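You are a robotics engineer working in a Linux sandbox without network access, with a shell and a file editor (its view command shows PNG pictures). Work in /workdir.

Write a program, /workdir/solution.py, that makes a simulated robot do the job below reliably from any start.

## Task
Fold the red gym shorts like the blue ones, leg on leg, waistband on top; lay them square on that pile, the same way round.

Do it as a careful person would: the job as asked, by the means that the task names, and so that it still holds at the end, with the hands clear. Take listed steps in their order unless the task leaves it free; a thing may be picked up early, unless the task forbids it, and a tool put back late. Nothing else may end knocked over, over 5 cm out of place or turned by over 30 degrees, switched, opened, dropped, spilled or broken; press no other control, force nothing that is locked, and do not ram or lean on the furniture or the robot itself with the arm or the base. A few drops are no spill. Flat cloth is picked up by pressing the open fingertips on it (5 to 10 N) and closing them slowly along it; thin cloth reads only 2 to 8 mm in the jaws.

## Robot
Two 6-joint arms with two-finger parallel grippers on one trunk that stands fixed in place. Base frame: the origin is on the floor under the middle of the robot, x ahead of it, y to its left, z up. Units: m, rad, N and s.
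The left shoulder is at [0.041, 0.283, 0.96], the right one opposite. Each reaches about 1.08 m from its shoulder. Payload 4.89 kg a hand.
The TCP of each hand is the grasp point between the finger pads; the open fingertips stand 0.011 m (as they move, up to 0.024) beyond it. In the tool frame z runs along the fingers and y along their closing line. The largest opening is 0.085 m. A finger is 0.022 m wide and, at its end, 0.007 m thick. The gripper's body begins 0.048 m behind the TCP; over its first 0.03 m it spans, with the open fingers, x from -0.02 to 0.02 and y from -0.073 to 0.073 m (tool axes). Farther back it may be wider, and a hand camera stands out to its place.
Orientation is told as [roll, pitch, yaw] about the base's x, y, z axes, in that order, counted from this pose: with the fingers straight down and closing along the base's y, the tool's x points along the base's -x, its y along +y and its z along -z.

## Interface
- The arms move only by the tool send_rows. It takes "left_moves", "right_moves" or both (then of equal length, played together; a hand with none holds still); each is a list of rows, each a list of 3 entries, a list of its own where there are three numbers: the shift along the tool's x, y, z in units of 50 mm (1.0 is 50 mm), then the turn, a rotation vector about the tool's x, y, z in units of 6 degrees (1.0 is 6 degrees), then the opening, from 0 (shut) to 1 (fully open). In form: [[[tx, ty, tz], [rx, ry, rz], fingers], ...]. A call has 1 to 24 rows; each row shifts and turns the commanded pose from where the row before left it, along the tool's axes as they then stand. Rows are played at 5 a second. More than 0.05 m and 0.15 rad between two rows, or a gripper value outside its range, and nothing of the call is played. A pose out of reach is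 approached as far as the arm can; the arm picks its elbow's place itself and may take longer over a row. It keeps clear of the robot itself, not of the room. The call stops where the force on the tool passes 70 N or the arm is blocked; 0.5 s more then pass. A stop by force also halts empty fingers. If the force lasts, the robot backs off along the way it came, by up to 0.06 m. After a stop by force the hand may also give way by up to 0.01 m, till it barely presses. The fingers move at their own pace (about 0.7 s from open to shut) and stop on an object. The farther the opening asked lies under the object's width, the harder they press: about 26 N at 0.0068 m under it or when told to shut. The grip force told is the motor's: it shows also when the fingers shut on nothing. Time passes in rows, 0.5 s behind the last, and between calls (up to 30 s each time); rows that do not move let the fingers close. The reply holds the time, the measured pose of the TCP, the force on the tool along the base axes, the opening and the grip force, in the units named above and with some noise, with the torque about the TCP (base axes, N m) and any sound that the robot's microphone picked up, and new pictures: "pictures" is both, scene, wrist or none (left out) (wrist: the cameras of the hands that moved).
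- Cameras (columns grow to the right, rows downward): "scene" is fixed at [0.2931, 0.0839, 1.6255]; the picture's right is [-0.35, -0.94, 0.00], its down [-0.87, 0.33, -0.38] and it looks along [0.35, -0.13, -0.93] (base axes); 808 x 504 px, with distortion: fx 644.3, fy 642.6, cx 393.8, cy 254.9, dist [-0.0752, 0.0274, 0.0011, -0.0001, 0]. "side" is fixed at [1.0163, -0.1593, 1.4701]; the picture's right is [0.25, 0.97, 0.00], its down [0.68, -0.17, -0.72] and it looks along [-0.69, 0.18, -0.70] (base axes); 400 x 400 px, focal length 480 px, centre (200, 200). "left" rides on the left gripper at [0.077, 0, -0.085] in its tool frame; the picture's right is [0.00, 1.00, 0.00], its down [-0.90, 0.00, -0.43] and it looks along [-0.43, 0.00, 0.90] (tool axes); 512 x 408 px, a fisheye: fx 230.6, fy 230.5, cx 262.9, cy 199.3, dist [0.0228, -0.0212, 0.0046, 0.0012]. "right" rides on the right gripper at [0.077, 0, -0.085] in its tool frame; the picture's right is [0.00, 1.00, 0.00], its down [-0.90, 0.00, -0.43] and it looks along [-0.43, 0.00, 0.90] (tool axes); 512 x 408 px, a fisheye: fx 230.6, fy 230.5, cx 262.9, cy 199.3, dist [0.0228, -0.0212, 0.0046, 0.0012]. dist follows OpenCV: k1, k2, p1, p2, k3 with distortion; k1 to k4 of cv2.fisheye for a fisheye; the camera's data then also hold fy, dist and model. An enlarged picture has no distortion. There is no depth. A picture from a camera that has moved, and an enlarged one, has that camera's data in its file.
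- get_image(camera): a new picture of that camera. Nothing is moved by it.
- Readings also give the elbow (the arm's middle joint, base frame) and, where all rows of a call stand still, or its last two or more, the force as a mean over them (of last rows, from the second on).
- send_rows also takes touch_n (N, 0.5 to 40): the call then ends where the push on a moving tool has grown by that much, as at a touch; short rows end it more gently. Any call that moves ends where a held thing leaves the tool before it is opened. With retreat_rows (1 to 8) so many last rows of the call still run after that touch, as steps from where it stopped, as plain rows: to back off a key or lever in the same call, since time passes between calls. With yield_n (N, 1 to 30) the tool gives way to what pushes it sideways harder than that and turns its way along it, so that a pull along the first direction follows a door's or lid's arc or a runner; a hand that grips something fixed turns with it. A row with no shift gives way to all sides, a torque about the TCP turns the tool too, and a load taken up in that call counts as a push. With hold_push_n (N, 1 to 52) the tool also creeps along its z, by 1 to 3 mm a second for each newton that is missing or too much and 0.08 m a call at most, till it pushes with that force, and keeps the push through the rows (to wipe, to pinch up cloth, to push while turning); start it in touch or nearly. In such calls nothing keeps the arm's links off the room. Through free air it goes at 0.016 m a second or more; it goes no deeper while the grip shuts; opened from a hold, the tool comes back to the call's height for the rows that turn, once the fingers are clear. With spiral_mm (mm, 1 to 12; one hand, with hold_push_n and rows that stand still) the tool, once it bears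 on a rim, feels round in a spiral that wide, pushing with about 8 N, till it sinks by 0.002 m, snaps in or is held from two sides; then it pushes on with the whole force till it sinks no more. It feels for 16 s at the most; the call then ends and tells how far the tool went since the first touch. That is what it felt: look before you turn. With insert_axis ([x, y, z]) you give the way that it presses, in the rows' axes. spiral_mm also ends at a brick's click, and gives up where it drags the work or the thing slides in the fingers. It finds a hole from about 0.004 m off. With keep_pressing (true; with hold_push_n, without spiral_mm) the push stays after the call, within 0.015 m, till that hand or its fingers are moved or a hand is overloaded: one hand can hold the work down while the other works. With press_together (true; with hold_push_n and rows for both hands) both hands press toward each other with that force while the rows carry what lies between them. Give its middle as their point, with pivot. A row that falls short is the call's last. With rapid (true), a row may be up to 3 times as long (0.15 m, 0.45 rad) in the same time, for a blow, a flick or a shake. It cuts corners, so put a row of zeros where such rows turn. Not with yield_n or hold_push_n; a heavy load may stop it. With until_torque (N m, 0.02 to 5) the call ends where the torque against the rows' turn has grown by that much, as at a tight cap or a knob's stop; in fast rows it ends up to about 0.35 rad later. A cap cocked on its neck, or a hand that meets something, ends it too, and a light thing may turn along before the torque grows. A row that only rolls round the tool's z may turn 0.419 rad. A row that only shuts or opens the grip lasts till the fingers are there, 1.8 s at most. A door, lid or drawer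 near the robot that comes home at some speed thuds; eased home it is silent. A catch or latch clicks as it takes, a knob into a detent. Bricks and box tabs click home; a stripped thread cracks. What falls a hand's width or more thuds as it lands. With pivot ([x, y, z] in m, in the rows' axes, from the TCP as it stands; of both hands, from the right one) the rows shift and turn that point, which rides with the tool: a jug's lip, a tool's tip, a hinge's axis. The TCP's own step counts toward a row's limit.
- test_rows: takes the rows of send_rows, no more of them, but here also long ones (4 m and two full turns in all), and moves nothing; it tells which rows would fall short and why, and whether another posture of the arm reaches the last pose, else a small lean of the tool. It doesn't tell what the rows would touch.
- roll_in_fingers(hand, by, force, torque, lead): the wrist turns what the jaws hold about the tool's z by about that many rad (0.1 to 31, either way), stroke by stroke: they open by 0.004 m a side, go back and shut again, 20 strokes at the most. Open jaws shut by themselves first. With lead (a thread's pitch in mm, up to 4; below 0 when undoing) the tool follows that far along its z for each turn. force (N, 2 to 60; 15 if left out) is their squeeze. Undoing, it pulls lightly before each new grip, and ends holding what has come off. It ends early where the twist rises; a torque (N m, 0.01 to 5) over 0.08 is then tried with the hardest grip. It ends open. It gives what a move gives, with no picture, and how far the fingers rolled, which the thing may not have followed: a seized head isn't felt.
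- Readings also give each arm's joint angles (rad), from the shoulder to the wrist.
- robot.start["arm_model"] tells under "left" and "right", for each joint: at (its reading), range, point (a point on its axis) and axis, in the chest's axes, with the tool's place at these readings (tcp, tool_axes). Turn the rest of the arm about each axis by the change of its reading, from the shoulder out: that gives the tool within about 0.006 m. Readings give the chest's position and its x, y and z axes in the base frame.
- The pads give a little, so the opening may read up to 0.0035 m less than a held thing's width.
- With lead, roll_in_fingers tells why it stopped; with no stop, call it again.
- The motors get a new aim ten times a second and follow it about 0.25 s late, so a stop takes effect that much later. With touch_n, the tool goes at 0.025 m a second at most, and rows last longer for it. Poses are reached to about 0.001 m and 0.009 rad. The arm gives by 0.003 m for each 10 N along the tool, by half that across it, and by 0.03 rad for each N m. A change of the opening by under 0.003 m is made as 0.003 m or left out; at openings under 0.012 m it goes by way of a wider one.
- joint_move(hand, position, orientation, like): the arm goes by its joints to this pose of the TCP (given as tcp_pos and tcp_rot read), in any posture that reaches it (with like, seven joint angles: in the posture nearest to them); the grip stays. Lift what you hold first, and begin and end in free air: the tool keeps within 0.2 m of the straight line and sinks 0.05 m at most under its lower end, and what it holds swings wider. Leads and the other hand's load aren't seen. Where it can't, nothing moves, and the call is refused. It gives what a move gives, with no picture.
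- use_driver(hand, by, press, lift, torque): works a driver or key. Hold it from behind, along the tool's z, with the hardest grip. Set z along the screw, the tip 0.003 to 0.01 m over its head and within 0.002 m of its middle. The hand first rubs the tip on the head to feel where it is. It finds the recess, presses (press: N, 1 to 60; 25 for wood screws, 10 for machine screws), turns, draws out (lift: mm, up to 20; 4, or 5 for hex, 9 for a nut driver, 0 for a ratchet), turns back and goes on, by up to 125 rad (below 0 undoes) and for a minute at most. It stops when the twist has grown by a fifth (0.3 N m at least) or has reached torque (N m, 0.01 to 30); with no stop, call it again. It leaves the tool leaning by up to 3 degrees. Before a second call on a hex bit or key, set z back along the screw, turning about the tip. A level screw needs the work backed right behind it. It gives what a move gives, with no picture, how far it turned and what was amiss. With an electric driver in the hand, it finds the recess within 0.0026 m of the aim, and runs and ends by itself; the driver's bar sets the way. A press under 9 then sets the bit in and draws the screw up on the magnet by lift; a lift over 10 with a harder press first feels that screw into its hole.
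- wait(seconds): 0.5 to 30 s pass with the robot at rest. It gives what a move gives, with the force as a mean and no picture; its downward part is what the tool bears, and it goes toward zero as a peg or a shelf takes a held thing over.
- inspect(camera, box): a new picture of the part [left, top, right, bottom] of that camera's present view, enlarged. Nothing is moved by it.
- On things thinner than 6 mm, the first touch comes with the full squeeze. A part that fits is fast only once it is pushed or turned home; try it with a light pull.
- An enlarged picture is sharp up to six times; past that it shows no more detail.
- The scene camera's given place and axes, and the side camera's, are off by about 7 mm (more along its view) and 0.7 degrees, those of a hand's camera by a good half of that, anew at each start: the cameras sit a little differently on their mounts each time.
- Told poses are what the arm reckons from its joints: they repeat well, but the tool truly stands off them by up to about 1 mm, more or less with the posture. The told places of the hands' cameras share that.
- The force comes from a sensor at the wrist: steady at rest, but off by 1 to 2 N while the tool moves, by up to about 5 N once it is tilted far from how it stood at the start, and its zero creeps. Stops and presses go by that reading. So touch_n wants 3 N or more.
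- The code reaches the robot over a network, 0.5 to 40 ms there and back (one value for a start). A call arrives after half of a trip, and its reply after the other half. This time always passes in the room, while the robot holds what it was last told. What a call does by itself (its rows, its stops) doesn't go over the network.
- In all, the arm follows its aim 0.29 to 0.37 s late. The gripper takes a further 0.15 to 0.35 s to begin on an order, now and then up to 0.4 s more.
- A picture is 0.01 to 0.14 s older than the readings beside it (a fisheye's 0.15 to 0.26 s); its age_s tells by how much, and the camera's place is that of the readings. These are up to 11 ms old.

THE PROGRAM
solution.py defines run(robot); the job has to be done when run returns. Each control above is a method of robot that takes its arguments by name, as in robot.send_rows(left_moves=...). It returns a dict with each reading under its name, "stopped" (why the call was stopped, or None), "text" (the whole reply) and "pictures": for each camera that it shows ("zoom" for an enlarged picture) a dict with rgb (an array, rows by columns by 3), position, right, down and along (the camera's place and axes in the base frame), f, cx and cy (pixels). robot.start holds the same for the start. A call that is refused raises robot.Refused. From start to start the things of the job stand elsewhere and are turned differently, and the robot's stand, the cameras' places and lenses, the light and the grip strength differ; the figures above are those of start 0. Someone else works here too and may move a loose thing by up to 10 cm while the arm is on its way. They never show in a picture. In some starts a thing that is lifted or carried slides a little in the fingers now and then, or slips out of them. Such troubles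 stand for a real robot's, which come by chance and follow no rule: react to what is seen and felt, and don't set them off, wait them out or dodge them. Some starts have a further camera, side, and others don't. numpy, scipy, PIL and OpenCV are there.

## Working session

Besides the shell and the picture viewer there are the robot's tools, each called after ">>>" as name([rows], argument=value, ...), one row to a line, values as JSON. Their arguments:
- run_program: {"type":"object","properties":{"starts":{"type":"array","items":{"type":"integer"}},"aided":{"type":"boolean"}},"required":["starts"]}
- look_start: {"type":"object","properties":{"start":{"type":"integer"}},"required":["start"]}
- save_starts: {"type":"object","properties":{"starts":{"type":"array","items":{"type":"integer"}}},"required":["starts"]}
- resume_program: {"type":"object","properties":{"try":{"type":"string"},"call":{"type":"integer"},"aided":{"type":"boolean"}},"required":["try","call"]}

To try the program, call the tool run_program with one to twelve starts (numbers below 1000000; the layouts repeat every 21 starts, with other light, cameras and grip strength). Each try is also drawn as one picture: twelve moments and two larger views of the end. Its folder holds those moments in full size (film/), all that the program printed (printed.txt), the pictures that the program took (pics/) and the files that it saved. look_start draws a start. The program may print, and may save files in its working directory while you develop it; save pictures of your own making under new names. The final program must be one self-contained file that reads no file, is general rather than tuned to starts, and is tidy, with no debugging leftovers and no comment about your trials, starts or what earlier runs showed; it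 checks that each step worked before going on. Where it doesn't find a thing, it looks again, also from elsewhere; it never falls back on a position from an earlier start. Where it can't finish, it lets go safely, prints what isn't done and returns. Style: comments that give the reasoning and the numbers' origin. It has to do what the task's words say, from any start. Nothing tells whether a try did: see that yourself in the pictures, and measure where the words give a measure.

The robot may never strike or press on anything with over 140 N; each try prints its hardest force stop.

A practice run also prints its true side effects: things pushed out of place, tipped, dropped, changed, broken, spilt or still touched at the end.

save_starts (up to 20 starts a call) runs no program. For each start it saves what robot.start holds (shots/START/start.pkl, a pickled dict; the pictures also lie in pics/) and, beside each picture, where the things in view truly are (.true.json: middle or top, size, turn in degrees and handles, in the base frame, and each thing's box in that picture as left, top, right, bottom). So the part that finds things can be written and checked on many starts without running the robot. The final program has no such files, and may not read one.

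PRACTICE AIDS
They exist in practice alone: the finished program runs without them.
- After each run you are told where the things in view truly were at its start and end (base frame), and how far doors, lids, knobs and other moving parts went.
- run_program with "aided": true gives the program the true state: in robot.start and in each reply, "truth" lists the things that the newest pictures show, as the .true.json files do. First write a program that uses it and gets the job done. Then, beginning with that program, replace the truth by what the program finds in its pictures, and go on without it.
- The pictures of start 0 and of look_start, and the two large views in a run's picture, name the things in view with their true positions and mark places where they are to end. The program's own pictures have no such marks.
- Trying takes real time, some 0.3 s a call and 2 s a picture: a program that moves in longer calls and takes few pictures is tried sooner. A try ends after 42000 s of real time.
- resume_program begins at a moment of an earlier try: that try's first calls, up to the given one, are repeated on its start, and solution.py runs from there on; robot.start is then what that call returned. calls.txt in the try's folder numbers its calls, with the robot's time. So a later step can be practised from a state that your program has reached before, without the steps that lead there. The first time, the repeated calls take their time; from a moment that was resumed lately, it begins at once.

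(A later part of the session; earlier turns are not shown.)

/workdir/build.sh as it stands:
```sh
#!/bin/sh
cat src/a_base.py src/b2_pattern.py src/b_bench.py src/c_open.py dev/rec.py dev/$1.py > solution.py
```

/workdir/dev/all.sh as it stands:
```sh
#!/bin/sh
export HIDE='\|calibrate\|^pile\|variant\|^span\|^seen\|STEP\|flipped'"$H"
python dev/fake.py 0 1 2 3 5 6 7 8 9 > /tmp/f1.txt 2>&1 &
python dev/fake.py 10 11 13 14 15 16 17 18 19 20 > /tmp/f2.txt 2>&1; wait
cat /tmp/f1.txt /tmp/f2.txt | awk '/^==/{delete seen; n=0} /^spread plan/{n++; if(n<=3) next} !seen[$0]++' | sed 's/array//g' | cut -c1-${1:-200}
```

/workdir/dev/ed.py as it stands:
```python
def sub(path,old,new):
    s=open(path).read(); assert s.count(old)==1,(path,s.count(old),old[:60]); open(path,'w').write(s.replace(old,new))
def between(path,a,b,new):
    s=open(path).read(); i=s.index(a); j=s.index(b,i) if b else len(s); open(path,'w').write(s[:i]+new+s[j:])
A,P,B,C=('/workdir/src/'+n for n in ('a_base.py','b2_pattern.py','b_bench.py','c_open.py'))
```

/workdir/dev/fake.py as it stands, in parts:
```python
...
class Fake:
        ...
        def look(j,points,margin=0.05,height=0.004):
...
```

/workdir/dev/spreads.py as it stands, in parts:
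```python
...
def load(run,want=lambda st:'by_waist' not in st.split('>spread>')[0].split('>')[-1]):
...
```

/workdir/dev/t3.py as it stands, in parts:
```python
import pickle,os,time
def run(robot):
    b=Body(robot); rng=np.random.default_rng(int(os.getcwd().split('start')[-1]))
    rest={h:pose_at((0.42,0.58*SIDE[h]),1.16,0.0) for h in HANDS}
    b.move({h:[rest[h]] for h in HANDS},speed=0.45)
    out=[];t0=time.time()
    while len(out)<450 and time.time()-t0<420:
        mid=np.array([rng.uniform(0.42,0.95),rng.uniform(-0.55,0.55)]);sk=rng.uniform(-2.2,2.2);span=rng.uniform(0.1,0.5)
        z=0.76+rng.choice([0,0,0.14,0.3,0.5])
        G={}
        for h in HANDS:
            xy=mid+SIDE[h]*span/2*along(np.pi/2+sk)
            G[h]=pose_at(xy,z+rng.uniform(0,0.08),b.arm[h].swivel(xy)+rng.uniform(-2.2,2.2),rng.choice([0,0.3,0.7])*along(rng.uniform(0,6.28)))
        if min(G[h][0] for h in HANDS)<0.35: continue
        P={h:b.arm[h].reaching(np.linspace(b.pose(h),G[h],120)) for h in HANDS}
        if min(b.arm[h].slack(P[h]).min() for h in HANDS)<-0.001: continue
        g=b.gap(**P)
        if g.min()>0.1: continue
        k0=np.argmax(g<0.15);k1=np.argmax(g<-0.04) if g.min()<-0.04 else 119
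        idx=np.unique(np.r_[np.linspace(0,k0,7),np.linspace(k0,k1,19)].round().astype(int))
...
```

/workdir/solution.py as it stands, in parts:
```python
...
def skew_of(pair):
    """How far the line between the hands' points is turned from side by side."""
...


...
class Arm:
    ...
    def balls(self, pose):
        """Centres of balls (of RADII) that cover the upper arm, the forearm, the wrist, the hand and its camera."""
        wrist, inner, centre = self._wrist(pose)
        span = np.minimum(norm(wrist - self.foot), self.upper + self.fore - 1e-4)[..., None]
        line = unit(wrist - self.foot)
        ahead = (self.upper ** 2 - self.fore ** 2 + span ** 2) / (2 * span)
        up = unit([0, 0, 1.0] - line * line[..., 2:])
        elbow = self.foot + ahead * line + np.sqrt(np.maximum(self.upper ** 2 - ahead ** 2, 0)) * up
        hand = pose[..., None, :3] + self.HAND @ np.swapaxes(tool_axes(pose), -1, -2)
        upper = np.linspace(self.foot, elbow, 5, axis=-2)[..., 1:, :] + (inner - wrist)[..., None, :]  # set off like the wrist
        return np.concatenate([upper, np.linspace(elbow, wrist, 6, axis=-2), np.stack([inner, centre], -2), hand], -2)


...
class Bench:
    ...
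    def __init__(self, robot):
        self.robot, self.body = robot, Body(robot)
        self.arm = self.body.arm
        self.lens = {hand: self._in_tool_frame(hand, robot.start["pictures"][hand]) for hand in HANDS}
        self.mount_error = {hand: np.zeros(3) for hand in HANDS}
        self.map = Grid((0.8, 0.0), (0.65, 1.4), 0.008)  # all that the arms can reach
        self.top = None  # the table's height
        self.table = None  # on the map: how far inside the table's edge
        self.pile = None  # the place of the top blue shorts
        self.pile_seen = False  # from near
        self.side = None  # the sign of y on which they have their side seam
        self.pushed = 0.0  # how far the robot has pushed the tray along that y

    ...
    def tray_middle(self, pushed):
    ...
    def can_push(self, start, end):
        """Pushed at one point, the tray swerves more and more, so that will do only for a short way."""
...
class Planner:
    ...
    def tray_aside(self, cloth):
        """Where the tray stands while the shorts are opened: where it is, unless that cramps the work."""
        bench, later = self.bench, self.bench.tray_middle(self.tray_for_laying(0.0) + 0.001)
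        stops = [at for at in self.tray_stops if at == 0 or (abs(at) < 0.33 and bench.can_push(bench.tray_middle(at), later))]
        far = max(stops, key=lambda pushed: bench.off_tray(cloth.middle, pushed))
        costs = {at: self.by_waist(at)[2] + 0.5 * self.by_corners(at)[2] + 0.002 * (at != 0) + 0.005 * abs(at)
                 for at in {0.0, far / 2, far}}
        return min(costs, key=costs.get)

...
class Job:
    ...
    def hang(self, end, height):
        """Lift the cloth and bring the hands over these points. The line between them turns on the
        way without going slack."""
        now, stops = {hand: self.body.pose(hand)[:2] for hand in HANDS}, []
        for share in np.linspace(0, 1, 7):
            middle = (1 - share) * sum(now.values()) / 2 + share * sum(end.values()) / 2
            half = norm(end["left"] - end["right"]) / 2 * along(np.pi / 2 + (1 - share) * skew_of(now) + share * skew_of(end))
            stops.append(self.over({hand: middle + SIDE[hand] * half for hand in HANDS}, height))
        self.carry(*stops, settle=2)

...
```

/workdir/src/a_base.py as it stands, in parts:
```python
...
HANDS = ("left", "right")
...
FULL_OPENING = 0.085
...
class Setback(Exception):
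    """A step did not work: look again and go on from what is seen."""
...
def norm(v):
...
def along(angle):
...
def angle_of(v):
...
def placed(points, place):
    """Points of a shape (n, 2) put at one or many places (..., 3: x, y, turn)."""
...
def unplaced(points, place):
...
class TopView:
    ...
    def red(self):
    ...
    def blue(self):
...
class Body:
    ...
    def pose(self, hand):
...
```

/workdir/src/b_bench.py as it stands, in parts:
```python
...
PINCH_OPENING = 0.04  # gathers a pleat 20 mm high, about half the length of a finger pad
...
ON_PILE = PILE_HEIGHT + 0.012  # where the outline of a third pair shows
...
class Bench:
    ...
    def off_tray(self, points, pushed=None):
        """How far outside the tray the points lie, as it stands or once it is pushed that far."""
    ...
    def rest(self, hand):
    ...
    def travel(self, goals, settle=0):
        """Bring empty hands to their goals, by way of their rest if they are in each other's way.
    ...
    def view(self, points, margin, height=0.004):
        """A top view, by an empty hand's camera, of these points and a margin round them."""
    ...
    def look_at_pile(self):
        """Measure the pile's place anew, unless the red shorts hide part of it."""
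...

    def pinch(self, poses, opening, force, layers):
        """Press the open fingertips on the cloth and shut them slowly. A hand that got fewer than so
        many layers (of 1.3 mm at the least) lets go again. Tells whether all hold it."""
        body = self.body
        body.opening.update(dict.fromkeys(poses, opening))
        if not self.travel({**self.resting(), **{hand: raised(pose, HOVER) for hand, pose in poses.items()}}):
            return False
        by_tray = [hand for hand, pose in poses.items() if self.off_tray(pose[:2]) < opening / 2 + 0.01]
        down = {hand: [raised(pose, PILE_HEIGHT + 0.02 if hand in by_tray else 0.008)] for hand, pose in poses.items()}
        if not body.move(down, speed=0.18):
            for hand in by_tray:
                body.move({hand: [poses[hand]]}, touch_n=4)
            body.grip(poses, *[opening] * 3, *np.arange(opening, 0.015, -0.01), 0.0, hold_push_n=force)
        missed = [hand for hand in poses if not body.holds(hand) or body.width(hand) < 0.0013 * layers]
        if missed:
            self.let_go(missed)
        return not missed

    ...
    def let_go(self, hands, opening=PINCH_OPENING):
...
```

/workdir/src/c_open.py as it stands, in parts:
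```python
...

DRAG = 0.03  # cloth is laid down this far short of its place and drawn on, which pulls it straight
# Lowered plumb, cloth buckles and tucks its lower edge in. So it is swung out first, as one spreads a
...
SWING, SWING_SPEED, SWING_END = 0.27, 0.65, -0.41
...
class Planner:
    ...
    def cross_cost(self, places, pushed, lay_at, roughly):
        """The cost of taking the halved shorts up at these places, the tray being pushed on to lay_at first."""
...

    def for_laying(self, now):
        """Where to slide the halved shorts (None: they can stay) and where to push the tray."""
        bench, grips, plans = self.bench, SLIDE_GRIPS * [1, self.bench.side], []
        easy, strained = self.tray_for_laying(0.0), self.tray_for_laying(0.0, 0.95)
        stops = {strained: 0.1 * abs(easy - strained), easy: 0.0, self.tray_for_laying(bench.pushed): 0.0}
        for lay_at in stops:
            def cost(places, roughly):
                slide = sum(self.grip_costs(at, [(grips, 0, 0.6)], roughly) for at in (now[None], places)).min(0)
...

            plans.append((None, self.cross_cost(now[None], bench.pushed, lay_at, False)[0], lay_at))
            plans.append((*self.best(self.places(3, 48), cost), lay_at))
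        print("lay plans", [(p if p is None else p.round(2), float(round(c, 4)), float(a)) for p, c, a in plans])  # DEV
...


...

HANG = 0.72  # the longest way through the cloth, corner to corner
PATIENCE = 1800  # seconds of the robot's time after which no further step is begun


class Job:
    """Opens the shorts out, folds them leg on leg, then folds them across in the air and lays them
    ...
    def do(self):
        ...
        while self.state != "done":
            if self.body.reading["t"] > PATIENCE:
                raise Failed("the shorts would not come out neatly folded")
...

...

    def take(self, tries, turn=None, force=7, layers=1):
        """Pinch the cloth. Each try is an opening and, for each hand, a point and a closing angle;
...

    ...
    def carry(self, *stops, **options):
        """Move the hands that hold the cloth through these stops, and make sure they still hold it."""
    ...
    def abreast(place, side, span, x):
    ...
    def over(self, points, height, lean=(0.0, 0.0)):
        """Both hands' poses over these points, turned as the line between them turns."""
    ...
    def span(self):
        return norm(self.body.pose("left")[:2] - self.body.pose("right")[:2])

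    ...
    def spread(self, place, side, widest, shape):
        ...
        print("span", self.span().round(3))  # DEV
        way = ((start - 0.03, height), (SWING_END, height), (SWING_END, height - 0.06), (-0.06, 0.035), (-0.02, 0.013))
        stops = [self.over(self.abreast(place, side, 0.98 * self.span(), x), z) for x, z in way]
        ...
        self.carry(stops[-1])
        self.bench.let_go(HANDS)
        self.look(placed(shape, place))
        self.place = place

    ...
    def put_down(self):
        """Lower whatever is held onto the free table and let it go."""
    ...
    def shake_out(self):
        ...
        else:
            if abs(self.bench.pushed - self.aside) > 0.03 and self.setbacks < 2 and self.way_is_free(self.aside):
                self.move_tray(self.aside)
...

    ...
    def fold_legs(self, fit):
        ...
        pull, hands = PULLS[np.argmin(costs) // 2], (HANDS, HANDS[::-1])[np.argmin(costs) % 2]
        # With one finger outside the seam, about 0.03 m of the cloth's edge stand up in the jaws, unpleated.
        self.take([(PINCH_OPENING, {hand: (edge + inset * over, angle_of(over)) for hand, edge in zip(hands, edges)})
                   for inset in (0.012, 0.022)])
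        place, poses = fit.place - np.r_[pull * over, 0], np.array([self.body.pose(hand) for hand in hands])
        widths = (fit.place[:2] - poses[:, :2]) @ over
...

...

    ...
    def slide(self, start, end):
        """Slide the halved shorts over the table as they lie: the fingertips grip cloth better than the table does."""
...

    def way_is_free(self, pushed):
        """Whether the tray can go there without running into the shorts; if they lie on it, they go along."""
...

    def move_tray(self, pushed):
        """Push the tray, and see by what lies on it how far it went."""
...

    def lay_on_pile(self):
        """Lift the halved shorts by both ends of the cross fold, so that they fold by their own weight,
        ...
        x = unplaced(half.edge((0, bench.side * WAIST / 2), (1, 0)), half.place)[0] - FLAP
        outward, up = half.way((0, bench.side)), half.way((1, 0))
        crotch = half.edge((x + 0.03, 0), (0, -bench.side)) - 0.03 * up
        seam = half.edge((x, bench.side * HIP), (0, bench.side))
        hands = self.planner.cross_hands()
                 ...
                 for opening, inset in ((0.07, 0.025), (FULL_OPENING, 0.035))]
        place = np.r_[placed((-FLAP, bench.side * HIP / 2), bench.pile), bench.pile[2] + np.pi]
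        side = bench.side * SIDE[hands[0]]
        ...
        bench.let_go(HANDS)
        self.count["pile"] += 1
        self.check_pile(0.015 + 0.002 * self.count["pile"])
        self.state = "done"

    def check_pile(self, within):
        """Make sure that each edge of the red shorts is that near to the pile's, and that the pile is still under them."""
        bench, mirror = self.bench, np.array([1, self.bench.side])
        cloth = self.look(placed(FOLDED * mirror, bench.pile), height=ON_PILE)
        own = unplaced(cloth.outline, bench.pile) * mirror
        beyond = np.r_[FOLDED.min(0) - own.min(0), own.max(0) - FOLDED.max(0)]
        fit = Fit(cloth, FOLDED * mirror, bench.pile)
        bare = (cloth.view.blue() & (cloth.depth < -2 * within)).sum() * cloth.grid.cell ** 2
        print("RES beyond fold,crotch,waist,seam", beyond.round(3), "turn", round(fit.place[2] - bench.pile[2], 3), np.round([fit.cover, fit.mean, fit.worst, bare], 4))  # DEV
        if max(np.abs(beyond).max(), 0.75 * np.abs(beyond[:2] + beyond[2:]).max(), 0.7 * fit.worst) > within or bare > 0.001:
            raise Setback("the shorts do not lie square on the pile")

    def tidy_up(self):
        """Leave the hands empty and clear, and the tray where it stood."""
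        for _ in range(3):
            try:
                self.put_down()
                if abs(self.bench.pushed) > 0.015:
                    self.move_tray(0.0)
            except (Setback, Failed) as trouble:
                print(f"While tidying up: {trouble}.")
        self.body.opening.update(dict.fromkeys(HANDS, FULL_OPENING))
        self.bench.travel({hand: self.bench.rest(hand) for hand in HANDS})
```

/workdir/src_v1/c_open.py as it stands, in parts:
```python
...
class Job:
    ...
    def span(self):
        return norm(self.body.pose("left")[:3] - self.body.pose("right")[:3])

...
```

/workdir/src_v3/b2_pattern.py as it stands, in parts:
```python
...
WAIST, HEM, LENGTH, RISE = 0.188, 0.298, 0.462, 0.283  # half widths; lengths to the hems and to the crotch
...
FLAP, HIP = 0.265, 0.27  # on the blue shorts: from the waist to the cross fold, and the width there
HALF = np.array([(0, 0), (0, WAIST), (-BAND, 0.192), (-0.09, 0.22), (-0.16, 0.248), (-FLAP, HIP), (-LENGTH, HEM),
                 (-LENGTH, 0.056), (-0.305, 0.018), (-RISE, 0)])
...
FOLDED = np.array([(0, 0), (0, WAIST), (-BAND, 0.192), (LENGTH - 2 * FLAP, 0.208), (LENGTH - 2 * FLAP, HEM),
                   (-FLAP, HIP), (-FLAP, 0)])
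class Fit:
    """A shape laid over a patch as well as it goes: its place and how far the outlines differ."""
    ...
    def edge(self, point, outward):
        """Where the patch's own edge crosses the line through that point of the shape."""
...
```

View /tmp/a.png

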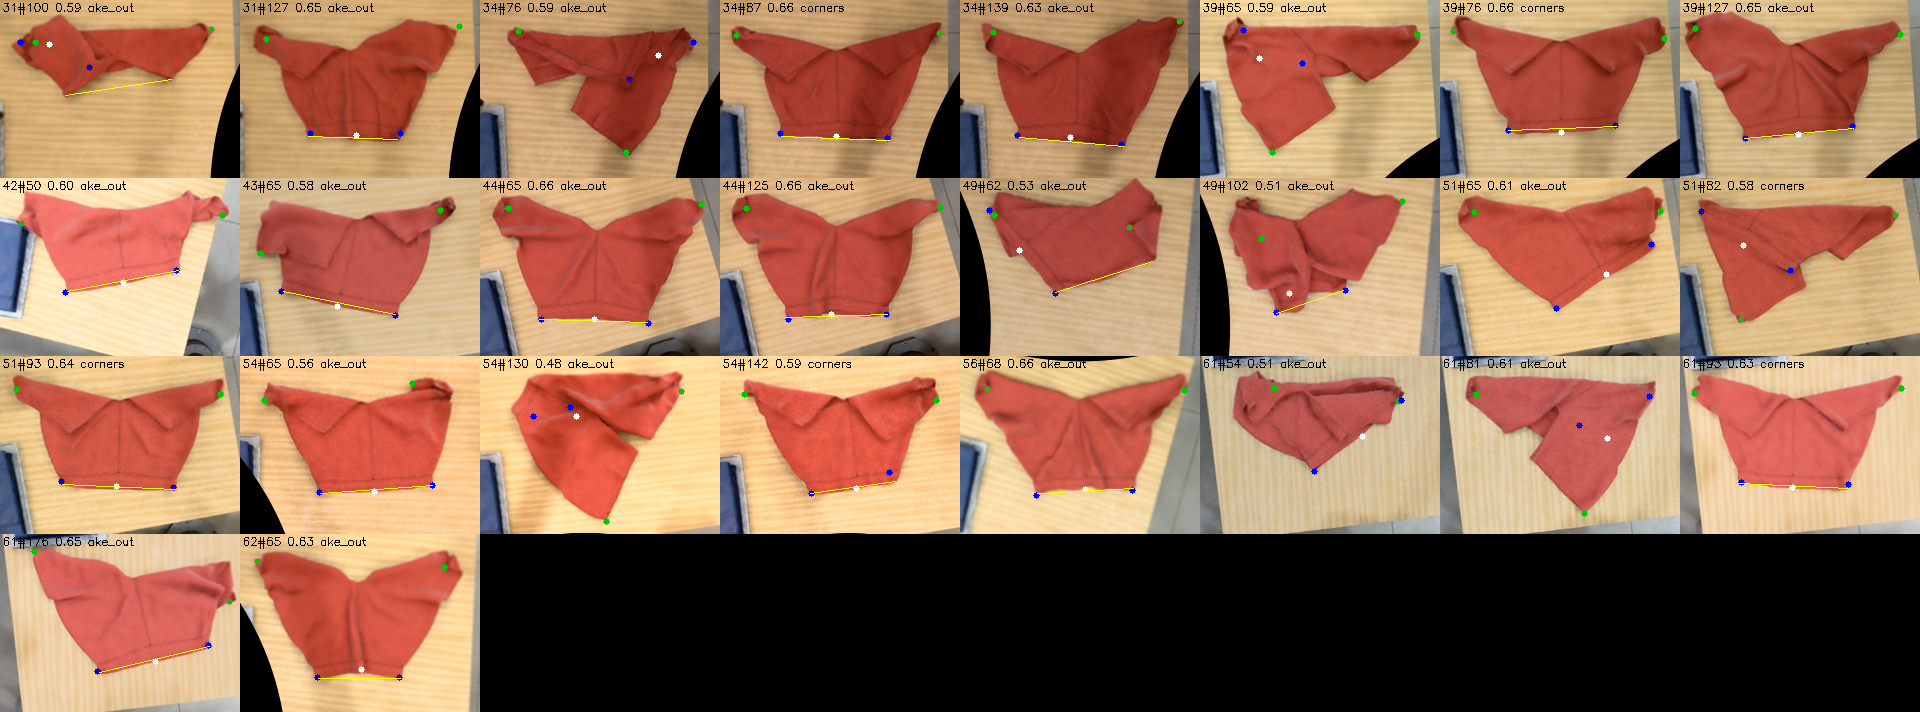

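```bash
cd /workdir && python3 - <<'E'
exec(open('/workdir/dev/ed.py').read())
sub(B,'''    def pinch(self, poses, opening, force, layers):
        """Press the open fingertips on the cloth and shut them slowly. A hand that got fewer than so
        many layers (of 1.3 mm at the least) lets go again. Tells whether all hold it."""''','''    def pinch(self, poses, opening, force=7, layers=1, pace=0.01):
        """Press the open fingertips on the cloth and shut them by that much a row. A hand that got
        fewer than so many layers (of 1.3 mm at the least) lets go again. Tells whether all hold it."""''')
sub(B,'np.arange(opening, 0.015, -0.01)','np.arange(opening, 0.015, -pace)')
sub(C,'def take(self, tries, turn=None, force=7, layers=1):','def take(self, tries, turn=None, **manner):')
sub(C,'opening, force, layers):','opening, **manner):')
between(C,'        # With one finger outside the seam','        place, poses = fit.place','''        # Shut in one row, with one finger outside the seam, the jaws gather a pleat thin enough to spring open.
        self.take([(PINCH_OPENING, {hand: (edge + inset * over, angle_of(over)) for hand, edge in zip(hands, edges)})
                   for inset in (0.012, 0.022)], pace=PINCH_OPENING)
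''')
sub(C,'''        return norm(self.body.pose("left")[:2] - self.body.pose("right")[:2])''','''        return norm(self.body.pose("left")[:3] - self.body.pose("right")[:3])''')
between(C,'        way = ((start - 0.03, height)','        self.bench.let_go(HANDS)\n        self.look(placed(shape, place))','''        swing = ((start - 0.03, height), (SWING_END, height), (SWING_END, height - 0.06), (-0.125, 0.09))
        draw = ((-0.06, 0.035), (-0.02, 0.013))  # slowly, or the cloth slides on and wrinkles when the hands stop
        span = 0.98 * self.span()
        for way, speed in ((swing, SWING_SPEED), (draw, 0.15)):
            self.carry(*(self.over(self.abreast(place, side, span, x), z) for x, z in way), speed=speed)
''')
# tray's way
sub(C,'''    def for_laying(self, now):
        """Where to slide the halved shorts (None: they can stay) and where to push the tray."""''','''    def way_is_free(self, cloth, pushed):
        """Whether the tray can go there without more than touching the shorts; if they lie on it, they go along."""
        bench = self.bench
        gaps = [bench.off_tray(cloth.outline, stop).min() for stop in np.linspace(bench.pushed, pushed, 10)]
        return bench.off_tray(cloth.middle) < 0 or min(gaps) >= min(gaps[0], -0.01)

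    def for_laying(self, cloth, now):
        """Where to slide the halved shorts (None: they can stay) and where to push the tray."""''')
sub(C,'''            plans.append((None, self.cross_cost(now[None], bench.pushed, lay_at, False)[0], lay_at))
''','''            if self.way_is_free(cloth, lay_at):
                plans.append((None, self.cross_cost(now[None], bench.pushed, lay_at, False)[0], lay_at))
''')
between(C,'    def way_is_free(self, pushed):','    def move_tray','')
sub(C,'self.setbacks < 2 and self.way_is_free(self.aside):','self.setbacks < 2 and self.planner.way_is_free(self.cloth, self.aside):')
between(C,'    def lay_on_pile(self):','        outward, up = half.way','''    def bring_together(self):
        """Get both the halved shorts and the pile within reach of both hands."""
        for _ in range(3):  # a slide may fall short
            place, lay_at = self.planner.for_laying(self.cloth, self.place)
            if place is not None:
                self.slide(self.place, place)
            if abs(lay_at - self.bench.pushed) < 0.022:
                return self.bench.look_at_pile()
            if self.planner.way_is_free(self.cloth, lay_at):
                return self.move_tray(lay_at)
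        raise Setback("the shorts lie in the tray's way")

    def lay_on_pile(self):
        """Lift the halved shorts by both ends of the cross fold, so that they fold by their own weight,
        and lay them on the pile with the legs leading: those end underneath, the waistband on top."""
        bench, mirror = self.bench, np.array([1, self.bench.side])
        self.bring_together()
        half = Fit(self.cloth, HALF * mirror, self.place)
        x = unplaced(half.edge((0, bench.side * WAIST / 2), (1, 0)), half.place)[0] - FLAP
''')
sub(C,'''        crotch = half.edge((x + 0.03, 0), (0, -bench.side)) - 0.03 * up
''','''        # Hanging legs draw inward a little; a fold that runs 6 mm askew swings them out again.
        crotch = half.edge((x + 0.03, 0), (0, -bench.side)) - 0.024 * up
''')
sub(C,'place = np.r_[placed((-FLAP, bench.side * HIP / 2), bench.pile)','place = np.r_[placed((0.003 - FLAP, bench.side * HIP / 2), bench.pile)')
between(C,'        self.count["pile"] += 1\n','    def tidy_up','''        self.count["pile"] += 1
        self.check_pile(0.011 + 0.002 * self.count["pile"])
        self.state = "done"

    def check_pile(self, within):
        """Make sure that each edge of the red shorts is that near to the pile's, and that the pile is still under them."""
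        bench, mirror = self.bench, np.array([1, self.bench.side])
        cloth = self.look(placed(FOLDED * mirror, bench.pile), height=ON_PILE)
        own = unplaced(cloth.outline, bench.pile) * mirror
        # The pile's rounded edges lie in shade, so it looks 4 mm smaller all round than it is.
        beyond = np.r_[FOLDED.min(0) - own.min(0), own.max(0) - FOLDED.max(0)] - 0.004
        larger = beyond[:2] + beyond[2:]
        fit = Fit(cloth, FOLDED * mirror, bench.pile)
        print("RES beyond fold,crotch,waist,seam", (beyond + 0.004).round(3), "turn", round(fit.place[2] - bench.pile[2], 3), np.round([fit.cover, fit.mean, fit.worst], 4), self.pile_shows())  # DEV
        if np.abs(beyond).max() > within or np.abs(larger).max() > within + 0.004 or fit.worst > within + 0.02 or self.pile_shows():
            raise Setback("the shorts do not lie square on the pile")

    def pile_shows(self):
        """Whether blue is seen more than 0.025 m beside the red shorts."""
        return (self.cloth.view.blue() & (self.cloth.depth < -0.025) & (self.cloth.depth > -0.1)).sum() * self.cloth.grid.cell ** 2 > 0.001

''')
between(C,'    def tidy_up',None,'''    def tidy_up(self):
        """Leave the hands empty and clear, and the tray where it stood."""
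        bench = self.bench
        for _ in range(3):
            try:
                self.put_down()
                if abs(bench.pushed) > 0.015:
                    self.move_tray(0.0)
            except (Setback, Failed) as trouble:
                print(f"While tidying up: {trouble}.")
        if abs(bench.pushed) > 0.04:
            print("Not done: the tray is not back where it stood.")
        if self.state == "done" and self.pile_shows():
            print("Not done: the shorts have shifted on the pile.")
        self.body.opening.update(dict.fromkeys(HANDS, FULL_OPENING))
        bench.travel({hand: bench.rest(hand) for hand in HANDS})
''')
sub(C,'''HANG = 0.72  # the longest way through the cloth, corner to corner
PATIENCE = 1800  # seconds of the robot's time after which no further step is begun
''','''PATIENCE = 1500  # seconds after which the shorts are not shaken out anew
ROUND = 400  # seconds from a heap to the pile, with some steps done twice
''')
sub(C,'''DRAG = 0.03  #''','''HANG = 0.72  # the longest way through the cloth, corner to corner
DRAG = 0.03  #''')
sub(C,'''            if self.body.reading["t"] > PATIENCE:''','''            if self.body.reading["t"] > PATIENCE + ROUND * (self.state != "heap"):''')
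open('src/d_run.py','w').write('''

def run(robot):
    job = Job(robot)
    try:
        job.do()
    except (Failed, Setback) as trouble:
        print(f"Not done: the red shorts do not lie folded on the pile, as {trouble}.")
    finally:
        job.tidy_up()
''')
E
./build.sh e7; H='\|^spread plan\|^lay plans\|^waist\|^fold\|^slid\|^RES' dev/all.sh | paste -sd' ' | sed 's/==/\n==/g'
```

```text
== 0 16.7 Going back a step: the fingers did not get hold of the cloth. push 0.08 cloth off tray 0.109 push 0.0 cloth off tray -0.096 #127 t=220.6 w=17 ti 
== 1 32.9 push -0.32 cloth off tray 0.579 push 0.0 cloth off tray -0.004 #110 t=197.4 w=33 ti 
== 2 25.2 push -0.13 cloth off tray 0.364 push 0.24 cloth off tray 0.009 push 0.0 cloth off tray -0.084 #141 t=257.6 w=25 ti 
== 3 30.3 push -0.16 cloth off tray 0.329 push 0.0 cloth off tray 0.126 #112 t=196.3 w=30 ti 
== 5 31.9 push -0.32 cloth off tray 0.609 push 0.0 cloth off tray 0.056 #120 t=217.8 w=32 ti 
== 6 27.3 push -0.16 cloth off tray 0.398 push 0.06 cloth off tray 0.162 push 0.0 cloth off tray -0.095 #119 t=204.9 w=27 ti 
== 7 27.9 push -0.06 cloth off tray 0.29 push 0.2 cloth off tray 0.08 push 0.0 cloth off tray -0.095 #122 t=210.6 w=28 ti 
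== 8 27.0 push -0.16 cloth off tray 0.295 push 0.0 cloth off tray 0.062 #119 t=209.9 w=27 ti 
== 9 26.8 push 0.26 cloth off tray 0.031 push 0.0 cloth off tray -0.064 #115 t=208.9 w=27 ti 
== 10 26.6 push -0.16 cloth off tray 0.426 push 0.04 cloth off tray 0.048 push 0.0 cloth off tray -0.096 #120 t=207.4 w=27 ti 
== 11 25.7 #95 t=169.1 w=26 tid 
== 13 29.4 push -0.32 cloth off tray 0.541 push 0.0 cloth off tray 0.058 #119 t=215.5 w=29 ti 
== 14 26.4 push -0.08 cloth off tray 0.197 push 0.48 cloth off tray 0.063 push 0.0 cloth off tray 0.156 #125 t=223.5 w=26 ti 
== 15 28.0 #93 t=166.7 w=28 tid 
== 16 26.8 push 0.04 cloth off tray 0.043 push 0.0 cloth off tray -0.096 #111 t=196.6 w=27 ti 
== 17 33.7 push -0.16 cloth off tray 0.482 push 0.0 cloth off tray -0.028 #111 t=193.1 w=34 ti 
== 18 29.4 push -0.32 cloth off tray 0.449 push 0.0 cloth off tray 0.062 #118 t=211.2 w=29 ti 
== 19 16.0 #100 t=180.7 w=16 ti 
== 20 29.3 push -0.16 cloth off tray 0.363 push 0.0 cloth off tray 0.053 #119 t=212.5 w=29 ti
```

```bash
cd /workdir && cat > final.sh <<'E'
#!/bin/sh
cat src/0_head.py src/a_base.py src/b2_pattern.py src/b_bench.py src/c_open.py src/d_run.py | grep -v '# DEV$' > solution.py
E
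chmod +x final.sh; cat > src/0_head.py <<'E'
"""Folds the red gym shorts like the blue ones and lays them square on that pile.

1. The hands' cameras find the table, the pile and the crumpled shorts; a touch gives the table's height.
2. The shorts are opened out by their own weight: hung by far corners, then by the hems, then by the waist.
3. One side seam is carried over onto the other: leg on leg.
4. Lifted by the ends of the cross fold, they double up in the air and are laid on the pile, waistband on top.

The cloth is looked at after every step, and a step that did not work is done again. Where the tray
cramps the work, or one hand cannot reach it, it is slid along the table and afterwards slid back.
Lengths are in m, angles in rad and forces in N.
"""

E
./final.sh; wc solution.py; python3 -m pyflakes solution.py 2>&1 | head; awk 'length>125{print FILENAME":"FNR": "length}' solution.py; grep -n 'print(' solution.py; python3 - <<'E'
import re
s=open('/workdir/solution.py').read()
for n in set(re.findall(r'def (\w+)',s))|set(re.findall(r'\b([A-Z][A-Z_]{2,})\b',s)):
    if len(re.findall(r'\b'+n+r'\b',s))<2: print('unused',n)
E
```

```text
 1495  9883 80636 solution.py
python3.13: No module named pyflakes
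solution.py:317: 127
solution.py:1013: 126
solution.py:1202: 126
solution.py:1279: 133
solution.py:1463: 132
solution.py:1468: 139
1097:                print(f"Going back a step: {setback}.")
1479:                print(f"While tidying up: {trouble}.")
1481:            print("Not done: the tray is not back where it stood.")
1483:            print("Not done: the shorts have shifted on the pile.")
1493:        print(f"Not done: the red shorts do not lie folded on the pile, as {trouble}.")
unused TCP
unused RETR_EXTERNAL
unused BFGS
unused CHAIN_APPROX_NONE
unused INTER_LINEAR
```

```bash
cd /workdir && python3 - <<'E'
import glob,pickle,numpy as np
exec(open('src/a_base.py').read())
R=[]
for f in glob.glob('shots/*/start.pkl')+glob.glob('runs/0*/my/start.pkl'):
    s=pickle.load(open(f,'rb'))
    if 'arm_model' not in s: continue
    for h in HANDS:
        if h in s['pictures']:
            c=s['pictures'][h];R.append((c.get('model'),c['rgb'].shape,len(c['dist']),round(c['f']/10),tuple(np.round(c['position']-s[h+'_tcp_pos'],2).tolist()) if not any(s[h+'_tcp_rot']) else None,round(s['chest position'][2],2)))
print(Counter(R))
for d in sorted(glob.glob('runs/019*')+glob.glob('runs/021*')):
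    T=[t for f in sorted(glob.glob(d+'/my/[0-9]*.pkl')) for t in pickle.load(open(f,'rb'))['truth'] if 'tray' in t['name'] or t['name'].startswith('red')]
    tr=[t for t in T if 'tray' in t['name']];red=[t for t in T if 'tray' not in t['name']][-1]
    P=np.r_[tr[0]['centre'][:2],np.radians(tr[0]['yaw']+90)]
    print(d,[t['yaw'] for t in (tr[0],tr[-1])],unplaced(tr[-1]['centre'][:2],P).round(3),'neck',unplaced(red['neck'][:2],P).round(3))
E
```

```text
Counter({('fisheye', (408, 512, 3), 4, 23, None, 0.96): 96, ('fisheye', (408, 512, 3), 4, 23, (-0.08, 0.0, 0.09), 0.96): 43, ('fisheye', (408, 512, 3), 4, 23, (-0.08, 0.0, 0.08), 0.96): 36})
runs/019_start21 [51.0, 47.0] [-0.012 -0.004] neck [-0.124  0.29 ]
runs/019_start22 [98.0, 98.0] [ 0.    -0.007] neck [-0.301  0.449]
runs/019_start23 [95.0, 96.0] [-0.002 -0.008] neck [-0.056  0.176]
runs/019_start24 [81.0, 81.0] [-0.001 -0.009] neck [0.129 0.134]
runs/019_start26 [83.0, 84.0] [-0.001 -0.013] neck [0.138 0.133]
runs/019_start27 [87.0, 86.0] [-0.     0.008] neck [0.126 0.166]
runs/019_start28 [-80.0, -78.0] [ 0.    -0.011] neck [-0.093  0.384]
runs/019_start29 [86.0, 86.0] [-0.    -0.009] neck [0.152 0.076]
runs/019_start30 [92.0, 92.0] [-0.    -0.008] neck [-0.231  0.712]
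runs/019_start35 [-87.0, -88.0] [-0.    -0.005] neck [-0.231  0.155]
runs/019_start38 [100.0, 101.0] [-0.002 -0.008] neck [-0.188  0.448]
runs/019_start40 [35.0, 35.0] [0. 0.] neck [-0.18   0.554]
runs/021_start31 [83.0, 84.0] [-0.001 -0.011] neck [0.119 0.391]
runs/021_start34 [93.0, 94.0] [-0.002 -0.01 ] neck [-0.117  0.165]
runs/021_start39 [89.0, 89.0] [-0.002  0.007] neck [0.127 0.155]
runs/021_start42 [51.0, 51.0] [0.001 0.006] neck [0.134 0.168]
runs/021_start43 [98.0, 98.0] [ 0.002 -0.006] neck [0.132 0.145]
runs/021_start44 [95.0, 95.0] [-0.001 -0.007] neck [0.102 0.683]
runs/021_start49 [-80.0, -79.0] [0.005 0.007] neck [0.139 0.144]
runs/021_start51 [92.0, 93.0] [0.002 0.005] neck [0.13  0.152]
runs/021_start54 [96.0, 97.0] [-0.001 -0.011] neck [0.015 0.411]
runs/021_start56 [-87.0, -87.0] [-0.001  0.006] neck [0.126 0.153]
runs/021_start61 [35.0, 35.0] [0. 0.] neck [-0.279  0.581]
runs/021_start62 [87.0, 87.0] [-0.002 -0.006] neck [0.13  0.146]
```

```bash
cd /workdir && python3 - <<'E'
exec(open('/workdir/dev/ed.py').read())
sub(A,'''        upper = np.linspace(self.foot, elbow, 5, axis=-2)[..., 1:, :] + (inner - wrist)[..., None, :]  # set off like the wrist
''','''        aside = (inner - wrist)[..., None, :]  # the upper arm is set off from the arm's plane as far as the wrist is
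        upper = np.linspace(self.foot, elbow, 5, axis=-2)[..., 1:, :] + aside
''')
sub(B,"self.top = None  # the table's height","self.top = 0.0  # the table's height, once it is found")
sub(C,'''        stops = [at for at in self.tray_stops if at == 0 or (abs(at) < 0.33 and bench.can_push(bench.tray_middle(at), later))]
''','''        stops = [at for at in self.tray_stops
                 if at == 0 or (abs(at) < 0.33 and bench.can_push(bench.tray_middle(at), later))]
''')
sub(C,'''            half = norm(end["left"] - end["right"]) / 2 * along(np.pi / 2 + (1 - share) * skew_of(now) + share * skew_of(end))
''','''            skew = (1 - share) * skew_of(now) + share * skew_of(end)
            half = norm(end["left"] - end["right"]) / 2 * along(np.pi / 2 + skew)
''')
sub(C,'''            if abs(self.bench.pushed - self.aside) > 0.03 and self.setbacks < 2 and self.planner.way_is_free(self.cloth, self.aside):
''','''            cramped = abs(self.bench.pushed - self.aside) > 0.03
            if cramped and self.setbacks < 2 and self.planner.way_is_free(self.cloth, self.aside):
''')
sub(C,'''        if np.abs(beyond).max() > within or np.abs(larger).max() > within + 0.004 or fit.worst > within + 0.02 or self.pile_shows():
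''','''        if max(np.abs(beyond).max(), np.abs(larger).max() - 0.004, fit.worst - 0.02) > within or self.pile_shows():
''')
sub(C,'''        """Make sure that each edge of the red shorts is that near to the pile's, and that the pile is still under them."""''',
'''        """Make sure that each edge of the red shorts is that near to the pile's, that their size is
        nearly as close, that no corner is missing, and that the pile is still under them."""''')
sub(C,'''        return (self.cloth.view.blue() & (self.cloth.depth < -0.025) & (self.cloth.depth > -0.1)).sum() * self.cloth.grid.cell ** 2 > 0.001
''','''        beside = (self.cloth.depth < -0.025) & (self.cloth.depth > -0.1)
        return (self.cloth.view.blue() & beside).sum() * self.cloth.grid.cell ** 2 > 0.001
''')
sub(C,'''        self.check_pile(0.011 + 0.002 * self.count["pile"])
''','''        self.check_pile(0.011 + 0.002 * self.count["pile"])  # at first stricter than the 0.015 m that may stick out
''')
sub(C,'''            raise Setback("the shorts do not lie square on the pile")
''','''            raise Setback("the shorts do not lie square on the pile")
        print(f"The shorts lie folded on the pile, each edge within {1000 * np.abs(beyond).max():.0f} mm of the pile's.")
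''')
E
./build.sh e7; HIDE='\|calibrate\|^pile\|^spread\|^lay plans' python3 dev/fake.py 2 | tail -8; ./final.sh; python3 -c "import solution"; cp solution.py final_v1.py; rm -rf src_v4; cp -r src src_v4
```

```text
seen half [0.48  0.476 1.966] [0.993 0.001 0.003]
STEP halved 191.4
slid [0.582 0.112 3.011] [0.998 0.001 0.003]
push 0.24 cloth off tray 0.009
RES beyond fold,crotch,waist,seam [0.001 0.002 0.002 0.   ] turn -0.004 [0.9991 0.0012 0.0031] False
The shorts lie folded on the pile, each edge within 4 mm of the pile's.
push 0.0 cloth off tray -0.084
#141 t=257.6 w=21 ti
```

>>> run_program(starts=[1008,1009,1010,1011,1012,1013,1014,1015,1016,1017,1018,1019])

```text
start 1008: the program ran to its end; ended at 435 s after 183 calls; force stops 0; side effects: none; picture: runs/022_start1008/film.png
truly, at the start (base frame, m): red gym shorts middle [0.638, 0.086, 0.782], its own corners (two of the hem, then the upper outer ends) [[0.657, 0.047, 0.751], [0.751, 0.127, 0.751], [0.691, 0.214, 0.756], [0.572, 0.159, 0.752]], the middle of its top edge [0.683, 0.153, 0.751], 18% lying open; folded blue shorts middle [0.974, 0.447, 0.778], turned 51.0 degrees; folded blue shorts middle [0.981, 0.442, 0.762], turned 50.0 degrees
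truly, at the end (base frame, m): red gym shorts middle [0.952, 0.411, 0.797], its own corners (two of the hem, then the upper outer ends) [[1.018, 0.554, 0.787], [0.998, 0.575, 0.802], [0.852, 0.539, 0.777], [0.876, 0.513, 0.814]], the middle of its top edge [0.76, 0.401, 0.811], 30% lying open
Going back a step: the legs do not lie on each other.
Going back a step: the cloth slipped out of the fingers.
The shorts lie folded on the pile, each edge within 12 mm of the pile's.

start 1009: the program ran to its end; ended at 1606 s after 598 calls; force stops 0; side effects: none; picture: runs/022_start1009/film.png
truly, at the start (base frame, m): red gym shorts middle [0.828, -0.392, 0.782], its own corners (two of the hem, then the upper outer ends) [[0.872, -0.395, 0.751], [0.845, -0.274, 0.751], [0.74, -0.287, 0.756], [0.733, -0.417, 0.752]], the middle of its top edge [0.79, -0.322, 0.751], 19% lying open; folded blue shorts middle [0.653, 0.165, 0.778], turned 99.0 degrees; folded blue shorts middle [0.662, 0.17, 0.762], turned 97.0 degrees; linen tray middle [0.651, 0.161, 0.756], turned 98.0 degrees
truly, at the end (base frame, m): red gym shorts middle [0.667, 0.157, 0.799], its own corners (two of the hem, then the upper outer ends) [[0.57, 0.296, 0.786], [0.619, 0.284, 0.795], [0.541, 0.183, 0.841], [0.517, 0.163, 0.79]], the middle of its top edge [0.528, 0.028, 0.802], 29% lying open
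Going back a step: the legs do not lie on each other.
Going back a step: the cloth slipped out of the fingers.
Going back a step: the cloth slipped out of the fingers.
Going back a step: the shorts do not lie square on the pile.
Going back a step: the legs do not lie on each other.
Going back a step: the legs do not lie on each other.
The shorts lie folded on the pile, each edge within 13 mm of the pile's.

start 1010: the program ran to its end; ended at 1483 s after 570 calls; force stops 0; side effects: none; picture: runs/022_start1010/film.png
truly, at the start (base frame, m): red gym shorts middle [0.778, 0.224, 0.782], its own corners (two of the hem, then the upper outer ends) [[0.822, 0.23, 0.751], [0.774, 0.344, 0.752], [0.673, 0.313, 0.756], [0.69, 0.183, 0.752]], the middle of its top edge [0.728, 0.286, 0.751], 19% lying open; folded blue shorts middle [0.635, 0.76, 0.778], turned 96.0 degrees; folded blue shorts middle [0.646, 0.762, 0.762], turned 95.0 degrees; linen tray middle [0.632, 0.756, 0.756], turned 95.0 degrees
truly, at the end (base frame, m): red gym shorts middle [0.646, 0.736, 0.798], its own corners (two of the hem, then the upper outer ends) [[0.606, 0.865, 0.787], [0.574, 0.88, 0.799], [0.489, 0.75, 0.788], [0.509, 0.741, 0.829]], the middle of its top edge [0.505, 0.593, 0.794], 30% lying open
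Going back a step: the shorts do not lie square on the pile.
Going back a step: the hands did not get to their goal.
Going back a step: the shorts lie in the tray's way.
Going back a step: the shorts lie in the tray's way.
Going back a step: the cloth slipped out of the fingers.
Going back a step: the hands did not get to their goal.
The shorts lie folded on the pile, each edge within 15 mm of the pile's.

start 1011: the program ran to its end; ended at 473 s after 189 calls; force stops 0; side effects: none; picture: runs/022_start1011/film.png
truly, at the start (base frame, m): red gym shorts middle [0.744, -0.1, 0.782], its own corners (two of the hem, then the upper outer ends) [[0.779, -0.126, 0.751], [0.824, -0.01, 0.751], [0.729, 0.037, 0.756], [0.651, -0.067, 0.752]], the middle of its top edge [0.751, -0.02, 0.751], 19% lying open; folded blue shorts middle [0.726, 0.395, 0.778], turned 82.0 degrees; folded blue shorts middle [0.736, 0.392, 0.762], turned 80.0 degrees; linen tray middle [0.723, 0.392, 0.756], turned 81.0 degrees
truly, at the end (base frame, m): red gym shorts middle [0.738, 0.373, 0.799], its own corners (two of the hem, then the upper outer ends) [[0.691, 0.547, 0.798], [0.726, 0.506, 0.787], [0.613, 0.456, 0.814], [0.596, 0.441, 0.791]], the middle of its top edge [0.569, 0.28, 0.801], 29% lying open
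Going back a step: the legs do not lie on each other.
The shorts lie folded on the pile, each edge within 9 mm of the pile's.

start 1012: the program ran to its end; ended at 351 s after 140 calls; force stops 0; side effects: none; picture: runs/022_start1012/film.png
truly, at the start (base frame, m): red gym shorts middle [0.668, -0.442, 0.782], its own corners (two of the hem, then the upper outer ends) [[0.711, -0.434, 0.751], [0.656, -0.322, 0.751], [0.557, -0.36, 0.756], [0.581, -0.488, 0.752]], the middle of its top edge [0.614, -0.383, 0.751], 19% lying open; folded blue shorts middle [0.612, 0.07, 0.778], turned 88.0 degrees; folded blue shorts middle [0.622, 0.072, 0.762], turned 86.0 degrees; linen tray middle [0.609, 0.066, 0.756], turned 87.0 degrees
truly, at the end (base frame, m): red gym shorts middle [0.625, 0.063, 0.798], its own corners (two of the hem, then the upper outer ends) [[0.56, 0.223, 0.788], [0.591, 0.234, 0.793], [0.494, 0.104, 0.832], [0.489, 0.101, 0.801]], the middle of its top edge [0.462, -0.058, 0.792], 31% lying open
The shorts lie folded on the pile, each edge within 10 mm of the pile's.

start 1013: the program ran to its end; ended at 357 s after 145 calls; force stops 0; side effects: none; picture: runs/022_start1013/film.png
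truly, at the start (base frame, m): red gym shorts middle [0.527, -0.526, 0.782], its own corners (two of the hem, then the upper outer ends) [[0.569, -0.535, 0.751], [0.561, -0.411, 0.752], [0.455, -0.409, 0.756], [0.429, -0.536, 0.752]], the middle of its top edge [0.499, -0.451, 0.751], 19% lying open; folded blue shorts middle [0.649, 0.07, 0.778], turned 83.0 degrees; folded blue shorts middle [0.659, 0.071, 0.762], turned 82.0 degrees; linen tray middle [0.646, 0.067, 0.756], turned 83.0 degrees
truly, at the end (base frame, m): red gym shorts middle [0.666, 0.065, 0.798], its own corners (two of the hem, then the upper outer ends) [[0.641, 0.223, 0.787], [0.594, 0.231, 0.795], [0.536, 0.13, 0.812], [0.533, 0.118, 0.825]], the middle of its top edge [0.504, -0.05, 0.806], 30% lying open
The shorts lie folded on the pile, each edge within 6 mm of the pile's.

start 1014: the program ran to its end; ended at 279 s after 115 calls; force stops 0; side effects: none; picture: runs/022_start1014/film.png
truly, at the start (base frame, m): red gym shorts middle [0.78, -0.085, 0.782], its own corners (two of the hem, then the upper outer ends) [[0.818, -0.107, 0.751], [0.849, 0.013, 0.751], [0.749, 0.049, 0.756], [0.685, -0.064, 0.752]], the middle of its top edge [0.778, -0.005, 0.751], 18% lying open; folded blue shorts middle [0.757, 0.473, 0.778], turned 88.0 degrees; folded blue shorts middle [0.767, 0.476, 0.762], turned 86.0 degrees; linen tray middle [0.754, 0.469, 0.756], turned 87.0 degrees
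truly, at the end (base frame, m): red gym shorts middle [0.77, 0.443, 0.797], its own corners (two of the hem, then the upper outer ends) [[0.701, 0.601, 0.8], [0.732, 0.611, 0.797], [0.626, 0.491, 0.813], [0.614, 0.479, 0.798]], the middle of its top edge [0.62, 0.309, 0.799], 30% lying open
The shorts lie folded on the pile, each edge within 9 mm of the pile's.

start 1015: the program ran to its end; ended at 577 s after 224 calls; force stops 0; side effects: none; picture: runs/022_start1015/film.png
truly, at the start (base frame, m): red gym shorts middle [0.818, 0.172, 0.782], its own corners (two of the hem, then the upper outer ends) [[0.777, 0.184, 0.751], [0.773, 0.06, 0.751], [0.878, 0.047, 0.756], [0.916, 0.172, 0.752]], the middle of its top edge [0.839, 0.094, 0.751], 18% lying open
truly, at the end (base frame, m): red gym shorts middle [0.934, -0.369, 0.797], its own corners (two of the hem, then the upper outer ends) [[1.048, -0.515, 0.772], [0.999, -0.508, 0.788], [1.074, -0.377, 0.826], [1.078, -0.372, 0.792]], the middle of its top edge [1.051, -0.22, 0.792], 30% lying open
Going back a step: the cloth slipped out of the fingers.
The shorts lie folded on the pile, each edge within 6 mm of the pile's.

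start 1016: the program ran to its end; ended at 1045 s after 392 calls; force stops 0; side effects: none; picture: runs/022_start1016/film.png
truly, at the start (base frame, m): red gym shorts middle [0.613, 0.109, 0.782], its own corners (two of the hem, then the upper outer ends) [[0.657, 0.109, 0.751], [0.623, 0.228, 0.751], [0.519, 0.21, 0.756], [0.519, 0.079, 0.752]], the middle of its top edge [0.571, 0.177, 0.751], 18% lying open; folded blue shorts middle [0.628, 0.555, 0.778], turned 87.0 degrees; folded blue shorts middle [0.638, 0.556, 0.762], turned 85.0 degrees; linen tray middle [0.625, 0.552, 0.756], turned 86.0 degrees
truly, at the end (base frame, m): red gym shorts middle [0.636, 0.543, 0.797], its own corners (two of the hem, then the upper outer ends) [[0.574, 0.716, 0.792], [0.595, 0.702, 0.788], [0.507, 0.592, 0.822], [0.496, 0.583, 0.795]], the middle of its top edge [0.473, 0.426, 0.792], 30% lying open
Going back a step: the cloth slipped out of the fingers.
Going back a step: the cloth slipped out of the fingers.
Going back a step: the cloth slipped out of the fingers.
Going back a step: the shorts do not lie square on the pile.
The shorts lie folded on the pile, each edge within 10 mm of the pile's.

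start 1017: the program ran to its end; ended at 300 s after 123 calls; force stops 0; side effects: none; picture: runs/022_start1017/film.png
truly, at the start (base frame, m): red gym shorts middle [0.746, 0.246, 0.782], its own corners (two of the hem, then the upper outer ends) [[0.789, 0.237, 0.751], [0.779, 0.361, 0.752], [0.673, 0.363, 0.756], [0.649, 0.234, 0.752]], the middle of its top edge [0.718, 0.32, 0.751], 19% lying open; folded blue shorts middle [0.668, 0.791, 0.778], turned 93.0 degrees; folded blue shorts middle [0.677, 0.797, 0.762], turned 91.0 degrees
truly, at the end (base frame, m): red gym shorts middle [0.683, 0.774, 0.798], its own corners (two of the hem, then the upper outer ends) [[0.587, 0.928, 0.806], [0.635, 0.925, 0.788], [0.536, 0.794, 0.818], [0.537, 0.793, 0.798]], the middle of its top edge [0.549, 0.628, 0.792], 30% lying open
The shorts lie folded on the pile, each edge within 4 mm of the pile's.

start 1018: the program ran to its end; ended at 407 s after 168 calls; force stops 0; side effects: none; picture: runs/022_start1018/film.png
truly, at the start (base frame, m): red gym shorts middle [0.658, -0.013, 0.782], its own corners (two of the hem, then the upper outer ends) [[0.697, -0.032, 0.751], [0.721, 0.09, 0.751], [0.619, 0.119, 0.756], [0.561, 0.002, 0.752]], the middle of its top edge [0.651, 0.067, 0.751], 19% lying open; folded blue shorts middle [0.653, 0.598, 0.778], turned 84.0 degrees; folded blue shorts middle [0.664, 0.601, 0.762], turned 82.0 degrees; linen tray middle [0.65, 0.594, 0.756], turned 83.0 degrees
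truly, at the end (base frame, m): red gym shorts middle [0.666, 0.565, 0.798], its own corners (two of the hem, then the upper outer ends) [[0.602, 0.746, 0.781], [0.616, 0.714, 0.788], [0.549, 0.598, 0.839], [0.545, 0.618, 0.789]], the middle of its top edge [0.515, 0.447, 0.798], 29% lying open
Going back a step: the legs do not lie on each other.
The shorts lie folded on the pile, each edge within 9 mm of the pile's.

start 1019: the program ran to its end; ended at 283 s after 109 calls; force stops 0; side effects: none; picture: runs/022_start1019/film.png
truly, at the start (base frame, m): red gym shorts middle [0.66, 0.004, 0.782], its own corners (two of the hem, then the upper outer ends) [[0.704, 0.002, 0.751], [0.676, 0.123, 0.751], [0.571, 0.109, 0.756], [0.566, -0.021, 0.752]], the middle of its top edge [0.622, 0.074, 0.751], 18% lying open; folded blue shorts middle [0.513, 0.534, 0.778], turned 92.0 degrees; folded blue shorts middle [0.524, 0.535, 0.762], turned 90.0 degrees
truly, at the end (base frame, m): red gym shorts middle [0.522, 0.508, 0.797], its own corners (two of the hem, then the upper outer ends) [[0.45, 0.665, 0.792], [0.482, 0.644, 0.787], [0.385, 0.541, 0.83], [0.384, 0.516, 0.794]], the middle of its top edge [0.378, 0.37, 0.788], 29% lying open; folded blue shorts middle [0.513, 0.534, 0.778], turned 92.0 degrees; folded blue shorts middle [0.524, 0.535, 0.762], turned 90.0 degrees; linen tray middle [0.51, 0.531, 0.756], turned 91.0 degrees
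The shorts lie folded on the pile, each edge within 12 mm of the pile's.
```

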